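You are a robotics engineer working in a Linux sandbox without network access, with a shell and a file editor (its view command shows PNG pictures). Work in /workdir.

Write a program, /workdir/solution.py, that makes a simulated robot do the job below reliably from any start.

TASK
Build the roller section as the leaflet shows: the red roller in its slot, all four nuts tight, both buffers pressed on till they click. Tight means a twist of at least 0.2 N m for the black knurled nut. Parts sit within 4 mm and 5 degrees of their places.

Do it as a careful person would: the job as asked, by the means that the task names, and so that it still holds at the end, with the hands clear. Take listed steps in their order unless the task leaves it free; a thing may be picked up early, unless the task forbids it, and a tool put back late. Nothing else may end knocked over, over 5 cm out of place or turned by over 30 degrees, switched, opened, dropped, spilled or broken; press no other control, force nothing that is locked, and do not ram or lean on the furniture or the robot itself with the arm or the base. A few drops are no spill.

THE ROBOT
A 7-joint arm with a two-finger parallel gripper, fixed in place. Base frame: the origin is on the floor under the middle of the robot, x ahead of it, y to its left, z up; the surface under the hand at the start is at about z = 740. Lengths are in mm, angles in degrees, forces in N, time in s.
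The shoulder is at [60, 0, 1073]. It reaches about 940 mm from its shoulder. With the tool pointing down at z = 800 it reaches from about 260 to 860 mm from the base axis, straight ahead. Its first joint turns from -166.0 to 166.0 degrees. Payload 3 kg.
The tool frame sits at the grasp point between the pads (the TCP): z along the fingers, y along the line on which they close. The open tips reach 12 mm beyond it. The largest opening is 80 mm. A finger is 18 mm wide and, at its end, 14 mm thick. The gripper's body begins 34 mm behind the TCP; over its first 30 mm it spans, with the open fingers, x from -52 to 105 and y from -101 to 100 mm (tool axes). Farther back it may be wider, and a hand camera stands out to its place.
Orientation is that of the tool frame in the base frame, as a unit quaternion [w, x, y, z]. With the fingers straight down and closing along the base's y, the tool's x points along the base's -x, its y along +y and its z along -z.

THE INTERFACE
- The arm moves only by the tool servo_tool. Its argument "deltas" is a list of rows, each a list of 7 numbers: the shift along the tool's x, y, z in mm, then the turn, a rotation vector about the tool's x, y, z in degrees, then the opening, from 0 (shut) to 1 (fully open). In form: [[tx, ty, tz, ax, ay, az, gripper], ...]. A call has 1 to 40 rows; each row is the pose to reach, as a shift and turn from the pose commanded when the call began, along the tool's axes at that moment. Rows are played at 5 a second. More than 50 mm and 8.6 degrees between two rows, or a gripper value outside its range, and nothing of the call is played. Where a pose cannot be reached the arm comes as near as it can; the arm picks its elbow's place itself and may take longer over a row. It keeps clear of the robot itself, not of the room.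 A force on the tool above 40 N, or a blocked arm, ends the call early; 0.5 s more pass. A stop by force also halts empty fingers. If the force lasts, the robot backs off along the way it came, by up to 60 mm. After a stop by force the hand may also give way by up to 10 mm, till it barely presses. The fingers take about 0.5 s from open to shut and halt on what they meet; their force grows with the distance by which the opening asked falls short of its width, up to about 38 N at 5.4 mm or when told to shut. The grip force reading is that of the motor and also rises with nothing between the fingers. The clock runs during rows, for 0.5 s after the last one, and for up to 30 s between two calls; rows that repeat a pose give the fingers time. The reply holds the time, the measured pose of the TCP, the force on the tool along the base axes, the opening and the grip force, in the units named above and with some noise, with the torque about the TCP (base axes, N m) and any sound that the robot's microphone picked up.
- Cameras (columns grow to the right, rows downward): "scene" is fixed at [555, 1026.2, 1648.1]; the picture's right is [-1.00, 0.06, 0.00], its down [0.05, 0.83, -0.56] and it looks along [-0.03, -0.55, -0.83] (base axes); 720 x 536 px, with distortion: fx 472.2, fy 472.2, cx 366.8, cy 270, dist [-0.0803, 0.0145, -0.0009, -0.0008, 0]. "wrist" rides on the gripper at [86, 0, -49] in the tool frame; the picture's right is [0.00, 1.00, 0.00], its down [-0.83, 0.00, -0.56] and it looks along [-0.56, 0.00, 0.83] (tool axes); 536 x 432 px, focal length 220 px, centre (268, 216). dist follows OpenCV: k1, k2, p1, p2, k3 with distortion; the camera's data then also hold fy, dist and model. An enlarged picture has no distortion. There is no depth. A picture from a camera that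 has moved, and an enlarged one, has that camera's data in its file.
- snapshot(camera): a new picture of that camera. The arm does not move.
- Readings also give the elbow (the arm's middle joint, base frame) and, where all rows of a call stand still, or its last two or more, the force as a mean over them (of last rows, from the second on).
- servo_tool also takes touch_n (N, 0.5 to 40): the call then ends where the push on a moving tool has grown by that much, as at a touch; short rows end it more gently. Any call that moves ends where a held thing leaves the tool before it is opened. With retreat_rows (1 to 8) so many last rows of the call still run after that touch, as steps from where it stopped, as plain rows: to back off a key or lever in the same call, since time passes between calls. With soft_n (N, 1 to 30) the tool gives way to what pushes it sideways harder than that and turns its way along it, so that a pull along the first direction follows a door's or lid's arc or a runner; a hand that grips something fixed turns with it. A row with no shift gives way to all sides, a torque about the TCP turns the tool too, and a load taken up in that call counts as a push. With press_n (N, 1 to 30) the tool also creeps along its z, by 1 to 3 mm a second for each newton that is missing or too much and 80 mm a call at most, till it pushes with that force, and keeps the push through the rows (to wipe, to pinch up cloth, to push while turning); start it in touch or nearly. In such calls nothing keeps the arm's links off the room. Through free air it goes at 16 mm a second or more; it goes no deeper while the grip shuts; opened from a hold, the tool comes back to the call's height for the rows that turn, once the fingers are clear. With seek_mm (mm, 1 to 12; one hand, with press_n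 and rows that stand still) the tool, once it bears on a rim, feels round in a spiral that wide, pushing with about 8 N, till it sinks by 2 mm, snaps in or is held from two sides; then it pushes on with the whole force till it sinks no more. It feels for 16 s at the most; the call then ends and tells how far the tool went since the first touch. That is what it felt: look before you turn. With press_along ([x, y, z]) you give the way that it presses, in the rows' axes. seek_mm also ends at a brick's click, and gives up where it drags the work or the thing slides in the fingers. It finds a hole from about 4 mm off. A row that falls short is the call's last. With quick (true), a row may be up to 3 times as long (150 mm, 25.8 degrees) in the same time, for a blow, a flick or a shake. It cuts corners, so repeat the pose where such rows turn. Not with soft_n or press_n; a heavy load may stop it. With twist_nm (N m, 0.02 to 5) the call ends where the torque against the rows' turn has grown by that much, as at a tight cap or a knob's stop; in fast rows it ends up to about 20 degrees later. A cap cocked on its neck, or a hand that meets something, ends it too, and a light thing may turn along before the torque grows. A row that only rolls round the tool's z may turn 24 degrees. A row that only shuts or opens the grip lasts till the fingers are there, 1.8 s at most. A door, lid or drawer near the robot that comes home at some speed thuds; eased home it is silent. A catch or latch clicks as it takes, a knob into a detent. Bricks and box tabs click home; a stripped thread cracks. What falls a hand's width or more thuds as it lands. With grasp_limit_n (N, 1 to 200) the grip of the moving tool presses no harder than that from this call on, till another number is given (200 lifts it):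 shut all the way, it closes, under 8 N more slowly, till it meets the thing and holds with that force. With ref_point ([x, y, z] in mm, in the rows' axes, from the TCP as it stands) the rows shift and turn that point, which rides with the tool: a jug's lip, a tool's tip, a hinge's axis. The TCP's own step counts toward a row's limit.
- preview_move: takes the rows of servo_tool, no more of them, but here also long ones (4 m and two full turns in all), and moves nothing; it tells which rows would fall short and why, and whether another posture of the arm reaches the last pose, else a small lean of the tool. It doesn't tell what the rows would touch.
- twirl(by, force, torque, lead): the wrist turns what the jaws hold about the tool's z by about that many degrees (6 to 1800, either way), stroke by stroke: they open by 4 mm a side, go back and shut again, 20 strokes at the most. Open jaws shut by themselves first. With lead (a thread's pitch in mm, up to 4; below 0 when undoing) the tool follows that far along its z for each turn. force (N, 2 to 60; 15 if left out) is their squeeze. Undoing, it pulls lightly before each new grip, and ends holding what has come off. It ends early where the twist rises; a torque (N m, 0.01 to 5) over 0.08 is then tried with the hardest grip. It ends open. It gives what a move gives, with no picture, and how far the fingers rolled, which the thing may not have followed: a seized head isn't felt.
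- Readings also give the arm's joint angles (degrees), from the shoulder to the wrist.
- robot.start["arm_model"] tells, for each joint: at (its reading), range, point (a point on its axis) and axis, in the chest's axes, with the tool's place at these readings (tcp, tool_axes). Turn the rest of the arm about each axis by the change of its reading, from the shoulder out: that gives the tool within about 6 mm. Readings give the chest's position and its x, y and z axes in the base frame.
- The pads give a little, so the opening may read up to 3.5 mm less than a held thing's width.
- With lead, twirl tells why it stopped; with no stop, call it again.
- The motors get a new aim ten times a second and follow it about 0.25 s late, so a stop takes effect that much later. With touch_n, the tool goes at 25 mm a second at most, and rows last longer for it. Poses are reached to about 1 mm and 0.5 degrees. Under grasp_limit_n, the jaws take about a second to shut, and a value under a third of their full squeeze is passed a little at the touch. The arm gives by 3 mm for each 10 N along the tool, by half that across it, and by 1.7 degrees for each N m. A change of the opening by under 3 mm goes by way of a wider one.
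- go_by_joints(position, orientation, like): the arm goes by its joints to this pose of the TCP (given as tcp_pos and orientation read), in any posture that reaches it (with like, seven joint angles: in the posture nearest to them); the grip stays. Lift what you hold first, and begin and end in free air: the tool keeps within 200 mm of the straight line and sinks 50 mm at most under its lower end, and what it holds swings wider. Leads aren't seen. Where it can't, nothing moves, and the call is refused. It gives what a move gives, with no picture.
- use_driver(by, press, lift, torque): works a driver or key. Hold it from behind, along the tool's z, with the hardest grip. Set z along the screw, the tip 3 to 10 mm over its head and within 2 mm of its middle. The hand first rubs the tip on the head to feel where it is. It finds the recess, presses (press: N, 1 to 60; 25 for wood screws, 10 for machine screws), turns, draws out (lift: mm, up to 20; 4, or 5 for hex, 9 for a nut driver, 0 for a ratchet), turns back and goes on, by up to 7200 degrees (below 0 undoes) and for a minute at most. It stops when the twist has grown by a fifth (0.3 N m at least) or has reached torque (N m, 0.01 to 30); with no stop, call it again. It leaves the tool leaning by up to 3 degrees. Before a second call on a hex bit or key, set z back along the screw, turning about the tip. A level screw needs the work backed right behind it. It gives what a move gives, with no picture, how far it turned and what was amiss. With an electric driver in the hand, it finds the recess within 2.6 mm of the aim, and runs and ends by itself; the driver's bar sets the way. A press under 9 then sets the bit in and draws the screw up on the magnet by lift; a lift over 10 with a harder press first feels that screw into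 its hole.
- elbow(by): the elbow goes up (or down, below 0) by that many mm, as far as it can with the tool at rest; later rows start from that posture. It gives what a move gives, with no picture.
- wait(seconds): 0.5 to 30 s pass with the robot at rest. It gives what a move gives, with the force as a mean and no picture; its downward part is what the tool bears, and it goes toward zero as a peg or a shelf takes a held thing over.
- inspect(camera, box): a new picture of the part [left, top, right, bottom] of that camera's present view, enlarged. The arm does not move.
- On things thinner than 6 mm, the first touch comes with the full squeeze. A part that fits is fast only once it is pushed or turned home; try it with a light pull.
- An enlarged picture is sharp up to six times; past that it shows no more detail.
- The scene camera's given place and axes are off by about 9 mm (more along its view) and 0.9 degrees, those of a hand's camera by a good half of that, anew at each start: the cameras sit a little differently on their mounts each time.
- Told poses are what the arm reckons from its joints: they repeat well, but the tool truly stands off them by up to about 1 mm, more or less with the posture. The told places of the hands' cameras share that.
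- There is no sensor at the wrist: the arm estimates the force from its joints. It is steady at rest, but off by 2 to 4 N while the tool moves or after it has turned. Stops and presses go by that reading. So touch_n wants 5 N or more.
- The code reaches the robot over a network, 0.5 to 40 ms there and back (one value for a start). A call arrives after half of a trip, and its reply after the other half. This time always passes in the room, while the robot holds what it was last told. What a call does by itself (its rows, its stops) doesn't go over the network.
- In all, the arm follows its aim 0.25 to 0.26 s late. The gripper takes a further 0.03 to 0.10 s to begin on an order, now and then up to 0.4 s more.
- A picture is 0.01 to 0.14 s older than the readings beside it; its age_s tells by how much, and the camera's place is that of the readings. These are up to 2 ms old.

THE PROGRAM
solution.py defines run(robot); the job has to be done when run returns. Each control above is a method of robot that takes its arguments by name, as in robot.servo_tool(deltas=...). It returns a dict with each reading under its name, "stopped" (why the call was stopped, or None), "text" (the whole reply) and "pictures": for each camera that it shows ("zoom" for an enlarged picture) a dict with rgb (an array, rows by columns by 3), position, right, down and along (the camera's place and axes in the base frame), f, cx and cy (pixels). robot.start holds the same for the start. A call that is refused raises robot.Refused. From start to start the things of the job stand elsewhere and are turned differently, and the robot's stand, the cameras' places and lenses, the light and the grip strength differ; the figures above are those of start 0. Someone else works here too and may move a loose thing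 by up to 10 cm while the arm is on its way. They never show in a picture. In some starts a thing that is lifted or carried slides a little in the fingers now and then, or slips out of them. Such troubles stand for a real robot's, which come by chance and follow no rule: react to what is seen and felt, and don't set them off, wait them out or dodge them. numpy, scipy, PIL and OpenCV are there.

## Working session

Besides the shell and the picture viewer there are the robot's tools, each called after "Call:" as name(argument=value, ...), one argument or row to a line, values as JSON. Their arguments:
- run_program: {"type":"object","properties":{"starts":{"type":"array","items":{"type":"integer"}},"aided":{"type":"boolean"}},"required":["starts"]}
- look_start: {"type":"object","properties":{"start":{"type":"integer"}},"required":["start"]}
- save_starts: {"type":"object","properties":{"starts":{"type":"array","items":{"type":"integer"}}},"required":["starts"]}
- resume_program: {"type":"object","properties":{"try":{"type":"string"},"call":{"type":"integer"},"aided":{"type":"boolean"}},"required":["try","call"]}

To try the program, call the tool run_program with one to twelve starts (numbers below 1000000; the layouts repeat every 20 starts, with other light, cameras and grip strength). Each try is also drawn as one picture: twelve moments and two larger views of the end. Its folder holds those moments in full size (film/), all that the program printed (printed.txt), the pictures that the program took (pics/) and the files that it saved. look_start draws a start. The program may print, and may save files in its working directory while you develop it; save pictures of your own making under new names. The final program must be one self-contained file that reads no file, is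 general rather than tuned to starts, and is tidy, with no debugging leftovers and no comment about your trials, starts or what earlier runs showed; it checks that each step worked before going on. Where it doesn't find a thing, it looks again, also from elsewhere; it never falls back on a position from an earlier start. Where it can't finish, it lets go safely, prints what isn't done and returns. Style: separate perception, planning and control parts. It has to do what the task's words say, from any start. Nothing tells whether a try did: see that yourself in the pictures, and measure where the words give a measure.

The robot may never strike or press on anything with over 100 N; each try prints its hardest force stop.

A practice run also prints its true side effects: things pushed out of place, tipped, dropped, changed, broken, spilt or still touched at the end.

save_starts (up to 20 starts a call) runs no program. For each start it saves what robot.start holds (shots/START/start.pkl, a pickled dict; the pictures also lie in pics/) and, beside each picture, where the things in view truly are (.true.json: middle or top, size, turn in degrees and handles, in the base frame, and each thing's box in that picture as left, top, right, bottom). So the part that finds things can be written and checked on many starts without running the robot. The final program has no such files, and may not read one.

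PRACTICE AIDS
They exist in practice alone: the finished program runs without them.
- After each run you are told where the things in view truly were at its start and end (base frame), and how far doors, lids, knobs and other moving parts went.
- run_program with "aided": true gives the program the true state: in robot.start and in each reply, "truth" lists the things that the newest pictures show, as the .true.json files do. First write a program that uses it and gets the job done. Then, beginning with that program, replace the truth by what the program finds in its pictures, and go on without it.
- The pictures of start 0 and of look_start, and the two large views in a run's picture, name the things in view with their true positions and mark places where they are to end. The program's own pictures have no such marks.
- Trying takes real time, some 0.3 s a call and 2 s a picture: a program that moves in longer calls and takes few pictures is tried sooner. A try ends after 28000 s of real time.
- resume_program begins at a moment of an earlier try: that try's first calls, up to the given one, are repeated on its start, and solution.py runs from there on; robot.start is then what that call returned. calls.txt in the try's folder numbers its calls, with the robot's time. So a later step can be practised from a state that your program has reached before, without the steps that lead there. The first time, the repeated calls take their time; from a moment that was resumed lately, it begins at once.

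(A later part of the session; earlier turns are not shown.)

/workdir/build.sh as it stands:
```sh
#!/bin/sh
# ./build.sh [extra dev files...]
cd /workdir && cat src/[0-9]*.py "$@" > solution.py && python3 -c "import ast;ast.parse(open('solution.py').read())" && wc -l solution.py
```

Call:
run_program(
  starts=[710001,710107,710214,710321,710402,710503,710604,710705,710806,710908,711009,711100],
  aided=true,
)

```text
start 710001: the program ran to its end; ended at 46 s after 29 calls; force stops 0; side effects: none; picture: runs/081_start710001/film.png
truly, at the start (base frame, mm): grey drum roller middle [555.0, -428.0, 770.0], turned 90.0 degrees; grey drum roller middle [555.0, -292.0, 770.0], turned 90.0 degrees; grey drum roller middle [705.0, -464.0, 770.0], turned 90.0 degrees; red brake roller middle [555.0, -360.0, 770.0], turned 90.0 degrees; grey drum roller middle [705.0, -396.0, 770.0], turned 90.0 degrees; blue keeper bar middle [591.0, 23.0, 758.0], turned 87.0 degrees; blue keeper bar middle [535.0, 29.0, 758.0], turned 88.0 degrees; black knurled nut middle [754.0, 217.0, 753.0], turned 85.0 degrees; black knurled nut middle [729.0, 274.0, 753.0], turned 95.0 degrees; yellow end buffer middle [758.0, 325.0, 768.0], turned 81.0 degrees; black knurled nut middle [702.0, 206.0, 753.0], turned 91.0 degrees; black knurled nut middle [685.0, 260.0, 753.0], turned 90.0 degrees; yellow end buffer middle [692.0, 330.0, 768.0], turned 83.0 degrees; leaflet middle [392.0, -70.0, 873.0], turned 89.0 degrees
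truly, at the end (base frame, mm): grey drum roller middle [555.0, -428.0, 770.0], turned 90.0 degrees; grey drum roller middle [555.0, -292.0, 770.0], turned 90.0 degrees; grey drum roller middle [705.0, -464.0, 770.0], turned 90.0 degrees; red brake roller middle [555.0, -360.0, 770.0], turned 90.0 degrees; grey drum roller middle [705.0, -396.0, 770.0], turned 90.0 degrees; blue keeper bar middle [591.0, 23.0, 758.0], turned 87.0 degrees; blue keeper bar middle [535.0, 29.0, 758.0], turned 88.0 degrees; black knurled nut middle [754.0, 217.0, 753.0], turned 85.0 degrees; black knurled nut middle [729.0, 274.0, 753.0], turned 95.0 degrees; yellow end buffer middle [758.0, 325.0, 768.0], turned 81.0 degrees; black knurled nut middle [702.0, 206.0, 753.0], turned 91.0 degrees; black knurled nut middle [685.0, 260.0, 753.0], turned 90.0 degrees; yellow end buffer middle [692.0, 330.0, 768.0], turned 83.0 degrees; leaflet middle [392.0, -70.0, 873.0], turned 89.0 degrees
PROBE red [705. -21. 782.] worst [(1, 'red roller'), (1, 'nut'), (1, 'nut')] n 13 13 minseen 0.71 leaflet (array([  0.,  97., 129.]), 0) real 100

start 710107: the program ran to its end; ended at 46 s after 29 calls; force stops 0; side effects: none; picture: runs/081_start710107/film.png
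truly, at the start (base frame, mm): grey drum roller middle [555.0, -428.0, 770.0], turned 90.0 degrees; grey drum roller middle [555.0, -292.0, 770.0], turned 90.0 degrees; grey drum roller middle [705.0, -464.0, 770.0], turned 90.0 degrees; red brake roller middle [555.0, -360.0, 770.0], turned 90.0 degrees; grey drum roller middle [705.0, -396.0, 770.0], turned 90.0 degrees; blue keeper bar middle [589.0, -9.0, 758.0], turned 90.0 degrees; blue keeper bar middle [513.0, 21.0, 744.0], turned 91.0 degrees; black knurled nut middle [728.0, 214.0, 753.0], turned 95.0 degrees; black knurled nut middle [745.0, 260.0, 753.0], turned 90.0 degrees; yellow end buffer middle [759.0, 325.0, 768.0], turned 90.0 degrees; black knurled nut middle [685.0, 204.0, 753.0], turned 90.0 degrees; black knurled nut middle [685.0, 260.0, 753.0], turned 90.0 degrees; yellow end buffer middle [698.0, 306.0, 768.0], turned 112.0 degrees; leaflet middle [388.0, -67.0, 873.0], turned 90.0 degrees
truly, at the end (base frame, mm): grey drum roller middle [555.0, -428.0, 770.0], turned 90.0 degrees; grey drum roller middle [555.0, -292.0, 770.0], turned 90.0 degrees; grey drum roller middle [705.0, -464.0, 770.0], turned 90.0 degrees; red brake roller middle [555.0, -360.0, 770.0], turned 90.0 degrees; grey drum roller middle [705.0, -396.0, 770.0], turned 90.0 degrees; blue keeper bar middle [589.0, -9.0, 758.0], turned 90.0 degrees; blue keeper bar middle [513.0, 21.0, 744.0], turned 91.0 degrees; black knurled nut middle [728.0, 214.0, 753.0], turned 95.0 degrees; black knurled nut middle [745.0, 260.0, 753.0], turned 90.0 degrees; yellow end buffer middle [759.0, 325.0, 768.0], turned 90.0 degrees; black knurled nut middle [685.0, 204.0, 753.0], turned 90.0 degrees; black knurled nut middle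 [685.0, 260.0, 753.0], turned 90.0 degrees; yellow end buffer middle [698.0, 306.0, 768.0], turned 112.0 degrees; leaflet middle [388.0, -67.0, 873.0], turned 90.0 degrees
PROBE red [705. -23. 782.] worst [(2, 'red roller'), (2, 'nut'), (2, 'nut')] n 13 13 minseen 0.8 leaflet (array([  0.,  95., 132.]), 0) real 100

start 710214: the program ran to its end; ended at 47 s after 29 calls; force stops 0; side effects: none; picture: runs/081_start710214/film.png
truly, at the start (base frame, mm): grey drum roller middle [555.0, -428.0, 770.0], turned 90.0 degrees; grey drum roller middle [555.0, -292.0, 770.0], turned 90.0 degrees; grey drum roller middle [705.0, -464.0, 770.0], turned 90.0 degrees; red brake roller middle [555.0, -360.0, 770.0], turned 90.0 degrees; grey drum roller middle [705.0, -396.0, 770.0], turned 90.0 degrees; blue keeper bar middle [598.0, -10.0, 758.0], turned 90.0 degrees; blue keeper bar middle [551.0, -4.0, 758.0], turned 91.0 degrees; black knurled nut middle [732.0, 216.0, 753.0], turned 88.0 degrees; black knurled nut middle [745.0, 260.0, 753.0], turned 90.0 degrees; yellow end buffer middle [725.0, 303.0, 768.0], turned 90.0 degrees; black knurled nut middle [673.0, 218.0, 753.0], turned 86.0 degrees; black knurled nut middle [685.0, 260.0, 753.0], turned 90.0 degrees; yellow end buffer middle [670.0, 301.0, 768.0], turned 93.0 degrees
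truly, at the end (base frame, mm): grey drum roller middle [555.0, -428.0, 770.0], turned 90.0 degrees; grey drum roller middle [555.0, -292.0, 770.0], turned 90.0 degrees; grey drum roller middle [705.0, -464.0, 770.0], turned 90.0 degrees; red brake roller middle [555.0, -360.0, 770.0], turned 90.0 degrees; grey drum roller middle [705.0, -396.0, 770.0], turned 90.0 degrees; blue keeper bar middle [598.0, -10.0, 758.0], turned 90.0 degrees; blue keeper bar middle [551.0, -4.0, 758.0], turned 91.0 degrees; black knurled nut middle [732.0, 216.0, 753.0], turned 88.0 degrees; black knurled nut middle [745.0, 260.0, 753.0], turned 90.0 degrees; yellow end buffer middle [725.0, 303.0, 768.0], turned 90.0 degrees; black knurled nut middle [673.0, 218.0, 753.0], turned 86.0 degrees; black knurled nut middle [685.0, 260.0, 753.0], turned 90.0 degrees; yellow end buffer middle [670.0, 301.0, 768.0], turned 93.0 degrees; leaflet middle [396.0, -85.0, 873.0], turned 90.0 degrees
PROBE red [705. -21. 782.] worst [(3, 'keeper bar'), (3, 'keeper bar'), (1, 'red roller')] n 13 13 minseen 0.64 leaflet None real 141

start 710321: the program ran to its end; ended at 44 s after 27 calls; force stops 0; side effects: none; picture: runs/081_start710321/film.png
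truly, at the start (base frame, mm): grey drum roller middle [555.0, -428.0, 770.0], turned 90.0 degrees; grey drum roller middle [555.0, -292.0, 770.0], turned 90.0 degrees; grey drum roller middle [705.0, -464.0, 770.0], turned 90.0 degrees; red brake roller middle [555.0, -360.0, 770.0], turned 90.0 degrees; grey drum roller middle [705.0, -396.0, 770.0], turned 90.0 degrees; blue keeper bar middle [591.0, 23.0, 758.0], turned 87.0 degrees; blue keeper bar middle [535.0, 29.0, 758.0], turned 88.0 degrees; black knurled nut middle [754.0, 217.0, 753.0], turned 85.0 degrees; black knurled nut middle [729.0, 274.0, 753.0], turned 95.0 degrees; yellow end buffer middle [758.0, 325.0, 768.0], turned 81.0 degrees; black knurled nut middle [702.0, 206.0, 753.0], turned 91.0 degrees; black knurled nut middle [685.0, 260.0, 753.0], turned 90.0 degrees; yellow end buffer middle [692.0, 330.0, 768.0], turned 83.0 degrees; leaflet middle [392.0, -70.0, 873.0], turned 89.0 degrees
truly, at the end (base frame, mm): grey drum roller middle [555.0, -428.0, 770.0], turned 90.0 degrees; grey drum roller middle [555.0, -292.0, 770.0], turned 90.0 degrees; grey drum roller middle [705.0, -464.0, 770.0], turned 90.0 degrees; red brake roller middle [555.0, -360.0, 770.0], turned 90.0 degrees; grey drum roller middle [705.0, -396.0, 770.0], turned 90.0 degrees; blue keeper bar middle [591.0, 23.0, 758.0], turned 87.0 degrees; blue keeper bar middle [535.0, 29.0, 758.0], turned 88.0 degrees; black knurled nut middle [754.0, 217.0, 753.0], turned 85.0 degrees; black knurled nut middle [729.0, 274.0, 753.0], turned 95.0 degrees; yellow end buffer middle [758.0, 325.0, 768.0], turned 81.0 degrees; black knurled nut middle [702.0, 206.0, 753.0], turned 91.0 degrees; black knurled nut middle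 [685.0, 260.0, 753.0], turned 90.0 degrees; yellow end buffer middle [692.0, 330.0, 768.0], turned 83.0 degrees; leaflet middle [392.0, -70.0, 873.0], turned 89.0 degrees
PROBE red [705. -22. 782.] worst [(6, 'keeper bar'), (2, 'red roller'), (2, 'nut')] n 13 13 minseen 0.67 leaflet (array([ -0.,  96., 133.]), 0) real 102

start 710402: the program ran to its end; ended at 47 s after 29 calls; force stops 0; side effects: none; picture: runs/081_start710402/film.png
truly, at the start (base frame, mm): grey drum roller middle [695.0, 90.0, 770.0], turned 135.0 degrees; grey drum roller middle [599.0, 186.0, 770.0], turned 135.0 degrees; grey drum roller middle [827.0, 170.0, 770.0], turned 135.0 degrees; red brake roller middle [647.0, 138.0, 770.0], turned 135.0 degrees; grey drum roller middle [779.0, 218.0, 770.0], turned 135.0 degrees; blue keeper bar middle [427.0, 415.0, 758.0], turned 130.0 degrees; blue keeper bar middle [393.0, 379.0, 758.0], turned 135.0 degrees; black knurled nut middle [381.0, 650.0, 753.0], turned 132.0 degrees; black knurled nut middle [354.0, 690.0, 753.0], turned 141.0 degrees; yellow end buffer middle [303.0, 749.0, 768.0], turned 134.0 degrees; black knurled nut middle [340.0, 629.0, 753.0], turned 135.0 degrees; black knurled nut middle [301.0, 668.0, 753.0], turned 135.0 degrees; yellow end buffer middle [253.0, 695.0, 768.0], turned 133.0 degrees; leaflet middle [333.0, 219.0, 873.0], turned 134.0 degrees
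truly, at the end (base frame, mm): grey drum roller middle [695.0, 90.0, 770.0], turned 135.0 degrees; grey drum roller middle [599.0, 186.0, 770.0], turned 135.0 degrees; grey drum roller middle [827.0, 170.0, 770.0], turned 135.0 degrees; red brake roller middle [647.0, 138.0, 770.0], turned 135.0 degrees; grey drum roller middle [779.0, 218.0, 770.0], turned 135.0 degrees; blue keeper bar middle [427.0, 415.0, 758.0], turned 130.0 degrees; blue keeper bar middle [393.0, 379.0, 758.0], turned 135.0 degrees; black knurled nut middle [381.0, 650.0, 753.0], turned 132.0 degrees; black knurled nut middle [354.0, 690.0, 753.0], turned 141.0 degrees; yellow end buffer middle [303.0, 749.0, 768.0], turned 134.0 degrees; black knurled nut middle [340.0, 629.0, 753.0], turned 135.0 degrees; black knurled nut middle [301.0, 668.0, 753.0], turned 135.0 degrees; yellow end buffer middle [253.0, 695.0, 768.0], turned 133.0 degrees; leaflet middle [333.0, 219.0, 873.0], turned 134.0 degrees
PROBE red [513. 484. 782.] worst [(4, 'nut'), (4, 'keeper bar'), (4, 'buffer')] n 13 13 minseen 0.79 leaflet (array([  1.,  98., 130.]), -1) real 111

start 710503: the program ran to its end; ended at 48 s after 29 calls; force stops 0; side effects: none; picture: runs/081_start710503/film.png
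truly, at the start (base frame, mm): grey drum roller middle [695.0, 90.0, 770.0], turned 135.0 degrees; grey drum roller middle [599.0, 186.0, 770.0], turned 135.0 degrees; grey drum roller middle [827.0, 170.0, 770.0], turned 135.0 degrees; red brake roller middle [647.0, 138.0, 770.0], turned 135.0 degrees; grey drum roller middle [779.0, 218.0, 770.0], turned 135.0 degrees; blue keeper bar middle [436.0, 429.0, 758.0], turned 135.0 degrees; blue keeper bar middle [387.0, 369.0, 758.0], turned 135.0 degrees; black knurled nut middle [383.0, 671.0, 753.0], turned 135.0 degrees; black knurled nut middle [359.0, 709.0, 753.0], turned 135.0 degrees; yellow end buffer middle [320.0, 747.0, 768.0], turned 132.0 degrees; black knurled nut middle [337.0, 612.0, 753.0], turned 137.0 degrees; black knurled nut middle [294.0, 684.0, 753.0], turned 136.0 degrees; yellow end buffer middle [272.0, 730.0, 768.0], turned 131.0 degrees; leaflet middle [297.0, 271.0, 873.0], turned 134.0 degrees
truly, at the end (base frame, mm): grey drum roller middle [695.0, 90.0, 770.0], turned 135.0 degrees; grey drum roller middle [599.0, 186.0, 770.0], turned 135.0 degrees; grey drum roller middle [827.0, 170.0, 770.0], turned 135.0 degrees; red brake roller middle [647.0, 138.0, 770.0], turned 135.0 degrees; grey drum roller middle [779.0, 218.0, 770.0], turned 135.0 degrees; blue keeper bar middle [436.0, 429.0, 758.0], turned 135.0 degrees; blue keeper bar middle [387.0, 369.0, 758.0], turned 135.0 degrees; black knurled nut middle [383.0, 671.0, 753.0], turned 135.0 degrees; black knurled nut middle [359.0, 709.0, 753.0], turned 135.0 degrees; yellow end buffer middle [320.0, 747.0, 768.0], turned 132.0 degrees; black knurled nut middle [337.0, 612.0, 753.0], turned 137.0 degrees; black knurled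 nut middle [294.0, 684.0, 753.0], turned 136.0 degrees; yellow end buffer middle [272.0, 730.0, 768.0], turned 131.0 degrees; leaflet middle [297.0, 271.0, 873.0], turned 134.0 degrees
PROBE red [514. 483. 782.] worst [(3, 'keeper bar'), (2, 'red roller'), (2, 'nut')] n 13 13 minseen 0.72 leaflet (array([  0.,  94., 133.]), 0) real 108

start 710604: the program ran to its end; ended at 49 s after 30 calls; force stops 0; side effects: none; picture: runs/081_start710604/film.png
truly, at the start (base frame, mm): grey drum roller middle [695.0, 90.0, 770.0], turned 135.0 degrees; grey drum roller middle [599.0, 186.0, 770.0], turned 135.0 degrees; grey drum roller middle [827.0, 170.0, 770.0], turned 135.0 degrees; red brake roller middle [647.0, 138.0, 770.0], turned 135.0 degrees; grey drum roller middle [779.0, 218.0, 770.0], turned 135.0 degrees; blue keeper bar middle [417.0, 445.0, 758.0], turned 132.0 degrees; blue keeper bar middle [361.0, 390.0, 758.0], turned 132.0 degrees; black knurled nut middle [383.0, 671.0, 753.0], turned 135.0 degrees; black knurled nut middle [341.0, 695.0, 753.0], turned 124.0 degrees; yellow end buffer middle [321.0, 748.0, 768.0], turned 138.0 degrees; black knurled nut middle [355.0, 623.0, 753.0], turned 135.0 degrees; black knurled nut middle [301.0, 668.0, 753.0], turned 135.0 degrees; yellow end buffer middle [273.0, 717.0, 768.0], turned 136.0 degrees; leaflet middle [340.0, 220.0, 873.0], turned 135.0 degrees
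truly, at the end (base frame, mm): grey drum roller middle [695.0, 90.0, 770.0], turned 135.0 degrees; grey drum roller middle [599.0, 186.0, 770.0], turned 135.0 degrees; grey drum roller middle [827.0, 170.0, 770.0], turned 135.0 degrees; red brake roller middle [647.0, 138.0, 770.0], turned 135.0 degrees; grey drum roller middle [779.0, 218.0, 770.0], turned 135.0 degrees; blue keeper bar middle [417.0, 445.0, 758.0], turned 132.0 degrees; blue keeper bar middle [361.0, 390.0, 758.0], turned 132.0 degrees; black knurled nut middle [383.0, 671.0, 753.0], turned 135.0 degrees; black knurled nut middle [341.0, 695.0, 753.0], turned 124.0 degrees; yellow end buffer middle [321.0, 748.0, 768.0], turned 138.0 degrees; black knurled nut middle [355.0, 623.0, 753.0], turned 135.0 degrees; black knurled nut middle [301.0, 668.0, 753.0], turned 135.0 degrees; yellow end buffer middle [273.0, 717.0, 768.0], turned 136.0 degrees; leaflet middle [340.0, 220.0, 873.0], turned 135.0 degrees
PROBE red [513. 483. 782.] worst [(3, 'keeper bar'), (1, 'red roller'), (1, 'nut')] n 13 13 minseen 0.7 leaflet (array([  1.,  95., 133.]), 0) real 112

start 710705: the program ran to its end; ended at 46 s after 28 calls; force stops 0; side effects: none; picture: runs/081_start710705/film.png
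truly, at the start (base frame, mm): grey drum roller middle [695.0, 90.0, 770.0], turned 135.0 degrees; grey drum roller middle [599.0, 186.0, 770.0], turned 135.0 degrees; grey drum roller middle [827.0, 170.0, 770.0], turned 135.0 degrees; red brake roller middle [647.0, 138.0, 770.0], turned 135.0 degrees; grey drum roller middle [779.0, 218.0, 770.0], turned 135.0 degrees; blue keeper bar middle [436.0, 417.0, 758.0], turned 138.0 degrees; blue keeper bar middle [393.0, 373.0, 758.0], turned 135.0 degrees; black knurled nut middle [383.0, 671.0, 753.0], turned 135.0 degrees; black knurled nut middle [337.0, 727.0, 753.0], turned 131.0 degrees; yellow end buffer middle [289.0, 743.0, 768.0], turned 131.0 degrees; black knurled nut middle [340.0, 629.0, 753.0], turned 135.0 degrees; black knurled nut middle [301.0, 668.0, 753.0], turned 135.0 degrees; yellow end buffer middle [274.0, 700.0, 768.0], turned 139.0 degrees; leaflet middle [340.0, 220.0, 873.0], turned 135.0 degrees
truly, at the end (base frame, mm): grey drum roller middle [695.0, 90.0, 770.0], turned 135.0 degrees; grey drum roller middle [599.0, 186.0, 770.0], turned 135.0 degrees; grey drum roller middle [827.0, 170.0, 770.0], turned 135.0 degrees; red brake roller middle [647.0, 138.0, 770.0], turned 135.0 degrees; grey drum roller middle [779.0, 218.0, 770.0], turned 135.0 degrees; blue keeper bar middle [436.0, 417.0, 758.0], turned 138.0 degrees; blue keeper bar middle [393.0, 373.0, 758.0], turned 135.0 degrees; black knurled nut middle [383.0, 671.0, 753.0], turned 135.0 degrees; black knurled nut middle [337.0, 727.0, 753.0], turned 131.0 degrees; yellow end buffer middle [289.0, 743.0, 768.0], turned 131.0 degrees; black knurled nut middle [340.0, 629.0, 753.0], turned 135.0 degrees; black knurled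 nut middle [301.0, 668.0, 753.0], turned 135.0 degrees; yellow end buffer middle [274.0, 700.0, 768.0], turned 139.0 degrees; leaflet middle [340.0, 220.0, 873.0], turned 135.0 degrees
PROBE red [514. 484. 782.] worst [(5, 'keeper bar'), (2, 'grey roller'), (2, 'buffer')] n 13 13 minseen 0.75 leaflet (array([ -1.,  95., 133.]), 0) real 83

start 710806: the program ran to its end; ended at 49 s after 30 calls; force stops 0; side effects: none; picture: runs/081_start710806/film.png
truly, at the start (base frame, mm): grey drum roller middle [695.0, 90.0, 770.0], turned 135.0 degrees; grey drum roller middle [599.0, 186.0, 770.0], turned 135.0 degrees; grey drum roller middle [827.0, 170.0, 770.0], turned 135.0 degrees; red brake roller middle [647.0, 138.0, 770.0], turned 135.0 degrees; grey drum roller middle [779.0, 218.0, 770.0], turned 135.0 degrees; blue keeper bar middle [430.0, 416.0, 758.0], turned 135.0 degrees; blue keeper bar middle [391.0, 377.0, 758.0], turned 135.0 degrees; black knurled nut middle [386.0, 687.0, 753.0], turned 133.0 degrees; black knurled nut middle [332.0, 723.0, 753.0], turned 133.0 degrees; yellow end buffer middle [290.0, 757.0, 768.0], turned 135.0 degrees; black knurled nut middle [357.0, 629.0, 753.0], turned 130.0 degrees; black knurled nut middle [315.0, 651.0, 753.0], turned 145.0 degrees; yellow end buffer middle [258.0, 693.0, 768.0], turned 149.0 degrees; leaflet middle [304.0, 253.0, 873.0], turned 137.0 degrees
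truly, at the end (base frame, mm): grey drum roller middle [695.0, 90.0, 770.0], turned 135.0 degrees; grey drum roller middle [599.0, 186.0, 770.0], turned 135.0 degrees; grey drum roller middle [827.0, 170.0, 770.0], turned 135.0 degrees; red brake roller middle [647.0, 138.0, 770.0], turned 135.0 degrees; grey drum roller middle [779.0, 218.0, 770.0], turned 135.0 degrees; blue keeper bar middle [430.0, 416.0, 758.0], turned 135.0 degrees; blue keeper bar middle [391.0, 377.0, 758.0], turned 135.0 degrees; black knurled nut middle [386.0, 687.0, 753.0], turned 133.0 degrees; black knurled nut middle [332.0, 723.0, 753.0], turned 133.0 degrees; yellow end buffer middle [290.0, 757.0, 768.0], turned 135.0 degrees; black knurled nut middle [357.0, 629.0, 753.0], turned 130.0 degrees; black knurled nut middle [315.0, 651.0, 753.0], turned 145.0 degrees; yellow end buffer middle [258.0, 693.0, 768.0], turned 149.0 degrees; leaflet middle [304.0, 253.0, 873.0], turned 137.0 degrees
PROBE red [514. 485. 782.] worst [(2, 'nut'), (2, 'nut'), (2, 'nut')] n 13 13 minseen 0.7 leaflet (array([ -1.,  98., 131.]), 0) real 108

start 710908: the program ran to its end; ended at 47 s after 29 calls; force stops 0; side effects: none; picture: runs/081_start710908/film.png
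truly, at the start (base frame, mm): grey drum roller middle [695.0, 90.0, 770.0], turned 135.0 degrees; grey drum roller middle [599.0, 186.0, 770.0], turned 135.0 degrees; grey drum roller middle [827.0, 170.0, 770.0], turned 135.0 degrees; red brake roller middle [647.0, 138.0, 770.0], turned 135.0 degrees; grey drum roller middle [779.0, 218.0, 770.0], turned 135.0 degrees; blue keeper bar middle [422.0, 417.0, 758.0], turned 132.0 degrees; blue keeper bar middle [392.0, 369.0, 758.0], turned 136.0 degrees; black knurled nut middle [368.0, 661.0, 753.0], turned 129.0 degrees; black knurled nut middle [343.0, 711.0, 753.0], turned 135.0 degrees; yellow end buffer middle [297.0, 729.0, 768.0], turned 138.0 degrees; black knurled nut middle [336.0, 613.0, 753.0], turned 129.0 degrees; black knurled nut middle [315.0, 679.0, 753.0], turned 137.0 degrees; yellow end buffer middle [261.0, 708.0, 768.0], turned 135.0 degrees; leaflet middle [297.0, 258.0, 873.0], turned 134.0 degrees
truly, at the end (base frame, mm): grey drum roller middle [695.0, 90.0, 770.0], turned 135.0 degrees; grey drum roller middle [599.0, 186.0, 770.0], turned 135.0 degrees; grey drum roller middle [827.0, 170.0, 770.0], turned 135.0 degrees; red brake roller middle [647.0, 138.0, 770.0], turned 135.0 degrees; grey drum roller middle [779.0, 218.0, 770.0], turned 135.0 degrees; blue keeper bar middle [422.0, 417.0, 758.0], turned 132.0 degrees; blue keeper bar middle [392.0, 369.0, 758.0], turned 136.0 degrees; black knurled nut middle [368.0, 661.0, 753.0], turned 129.0 degrees; black knurled nut middle [343.0, 711.0, 753.0], turned 135.0 degrees; yellow end buffer middle [297.0, 729.0, 768.0], turned 138.0 degrees; black knurled nut middle [336.0, 613.0, 753.0], turned 129.0 degrees; black knurled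 nut middle [315.0, 679.0, 753.0], turned 137.0 degrees; yellow end buffer middle [261.0, 708.0, 768.0], turned 135.0 degrees; leaflet middle [297.0, 258.0, 873.0], turned 134.0 degrees
PROBE red [514. 483. 782.] worst [(2, 'red roller'), (2, 'grey roller'), (2, 'grey roller')] n 13 13 minseen 0.8 leaflet (array([ -1.,  95., 132.]), 1) real 105

start 711009: the program ran to its end; ended at 46 s after 28 calls; force stops 0; side effects: none; picture: runs/081_start711009/film.png
truly, at the start (base frame, mm): grey drum roller middle [695.0, 90.0, 770.0], turned 135.0 degrees; grey drum roller middle [599.0, 186.0, 770.0], turned 135.0 degrees; grey drum roller middle [827.0, 170.0, 770.0], turned 135.0 degrees; red brake roller middle [647.0, 138.0, 770.0], turned 135.0 degrees; grey drum roller middle [779.0, 218.0, 770.0], turned 135.0 degrees; blue keeper bar middle [435.0, 417.0, 758.0], turned 133.0 degrees; blue keeper bar middle [401.0, 382.0, 758.0], turned 136.0 degrees; black knurled nut middle [375.0, 657.0, 753.0], turned 131.0 degrees; black knurled nut middle [337.0, 695.0, 753.0], turned 143.0 degrees; yellow end buffer middle [286.0, 753.0, 768.0], turned 142.0 degrees; black knurled nut middle [340.0, 612.0, 753.0], turned 129.0 degrees; black knurled nut middle [301.0, 668.0, 753.0], turned 135.0 degrees; yellow end buffer middle [275.0, 700.0, 768.0], turned 139.0 degrees; leaflet middle [340.0, 220.0, 873.0], turned 135.0 degrees
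truly, at the end (base frame, mm): grey drum roller middle [695.0, 90.0, 770.0], turned 135.0 degrees; grey drum roller middle [599.0, 186.0, 770.0], turned 135.0 degrees; grey drum roller middle [827.0, 170.0, 770.0], turned 135.0 degrees; red brake roller middle [647.0, 138.0, 770.0], turned 135.0 degrees; grey drum roller middle [779.0, 218.0, 770.0], turned 135.0 degrees; blue keeper bar middle [435.0, 417.0, 758.0], turned 133.0 degrees; blue keeper bar middle [401.0, 382.0, 758.0], turned 136.0 degrees; black knurled nut middle [375.0, 657.0, 753.0], turned 131.0 degrees; black knurled nut middle [337.0, 695.0, 753.0], turned 143.0 degrees; yellow end buffer middle [286.0, 753.0, 768.0], turned 142.0 degrees; black knurled nut middle [340.0, 612.0, 753.0], turned 129.0 degrees; black knurled nut middle [301.0, 668.0, 753.0], turned 135.0 degrees; yellow end buffer middle [275.0, 700.0, 768.0], turned 139.0 degrees; leaflet middle [340.0, 220.0, 873.0], turned 135.0 degrees
PROBE red [514. 483. 782.] worst [(4, 'keeper bar'), (3, 'red roller'), (3, 'keeper bar')] n 13 13 minseen 0.69 leaflet (array([  0.,  96., 132.]), 0) real 103

start 711100: the program ran to its end; ended at 46 s after 28 calls; force stops 0; side effects: none; picture: runs/081_start711100/film.png
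truly, at the start (base frame, mm): grey drum roller middle [695.0, 90.0, 770.0], turned 135.0 degrees; grey drum roller middle [599.0, 186.0, 770.0], turned 135.0 degrees; grey drum roller middle [827.0, 170.0, 770.0], turned 135.0 degrees; red brake roller middle [647.0, 138.0, 770.0], turned 135.0 degrees; grey drum roller middle [779.0, 218.0, 770.0], turned 135.0 degrees; blue keeper bar middle [430.0, 416.0, 758.0], turned 135.0 degrees; blue keeper bar middle [386.0, 376.0, 758.0], turned 132.0 degrees; black knurled nut middle [383.0, 671.0, 753.0], turned 135.0 degrees; black knurled nut middle [343.0, 711.0, 753.0], turned 135.0 degrees; yellow end buffer middle [286.0, 739.0, 768.0], turned 131.0 degrees; black knurled nut middle [343.0, 612.0, 753.0], turned 138.0 degrees; black knurled nut middle [313.0, 652.0, 753.0], turned 143.0 degrees; yellow end buffer middle [260.0, 706.0, 768.0], turned 130.0 degrees; leaflet middle [296.0, 268.0, 873.0], turned 135.0 degrees
truly, at the end (base frame, mm): grey drum roller middle [695.0, 90.0, 770.0], turned 135.0 degrees; grey drum roller middle [599.0, 186.0, 770.0], turned 135.0 degrees; grey drum roller middle [827.0, 170.0, 770.0], turned 135.0 degrees; red brake roller middle [647.0, 138.0, 770.0], turned 135.0 degrees; grey drum roller middle [779.0, 218.0, 770.0], turned 135.0 degrees; blue keeper bar middle [430.0, 416.0, 758.0], turned 135.0 degrees; blue keeper bar middle [386.0, 376.0, 758.0], turned 132.0 degrees; black knurled nut middle [383.0, 671.0, 753.0], turned 135.0 degrees; black knurled nut middle [343.0, 711.0, 753.0], turned 135.0 degrees; yellow end buffer middle [286.0, 739.0, 768.0], turned 131.0 degrees; black knurled nut middle [343.0, 612.0, 753.0], turned 138.0 degrees; black knurled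 nut middle [313.0, 652.0, 753.0], turned 143.0 degrees; yellow end buffer middle [260.0, 706.0, 768.0], turned 130.0 degrees; leaflet middle [296.0, 268.0, 873.0], turned 135.0 degrees
PROBE red [513. 483. 782.] worst [(5, 'keeper bar'), (3, 'nut'), (2, 'nut')] n 13 13 minseen 0.77 leaflet (array([ -1.,  96., 132.]), -1) real 108
```

```bash
cd /workdir && ./build.sh && cmp solution.py backup/solution_074.py && echo same; ls runs | grep -E "start(820010|820111|820212|820313|820415|820516|820617|820718|820819|820901|821007|821114)$"
```

```text
1971 solution.py
same
```

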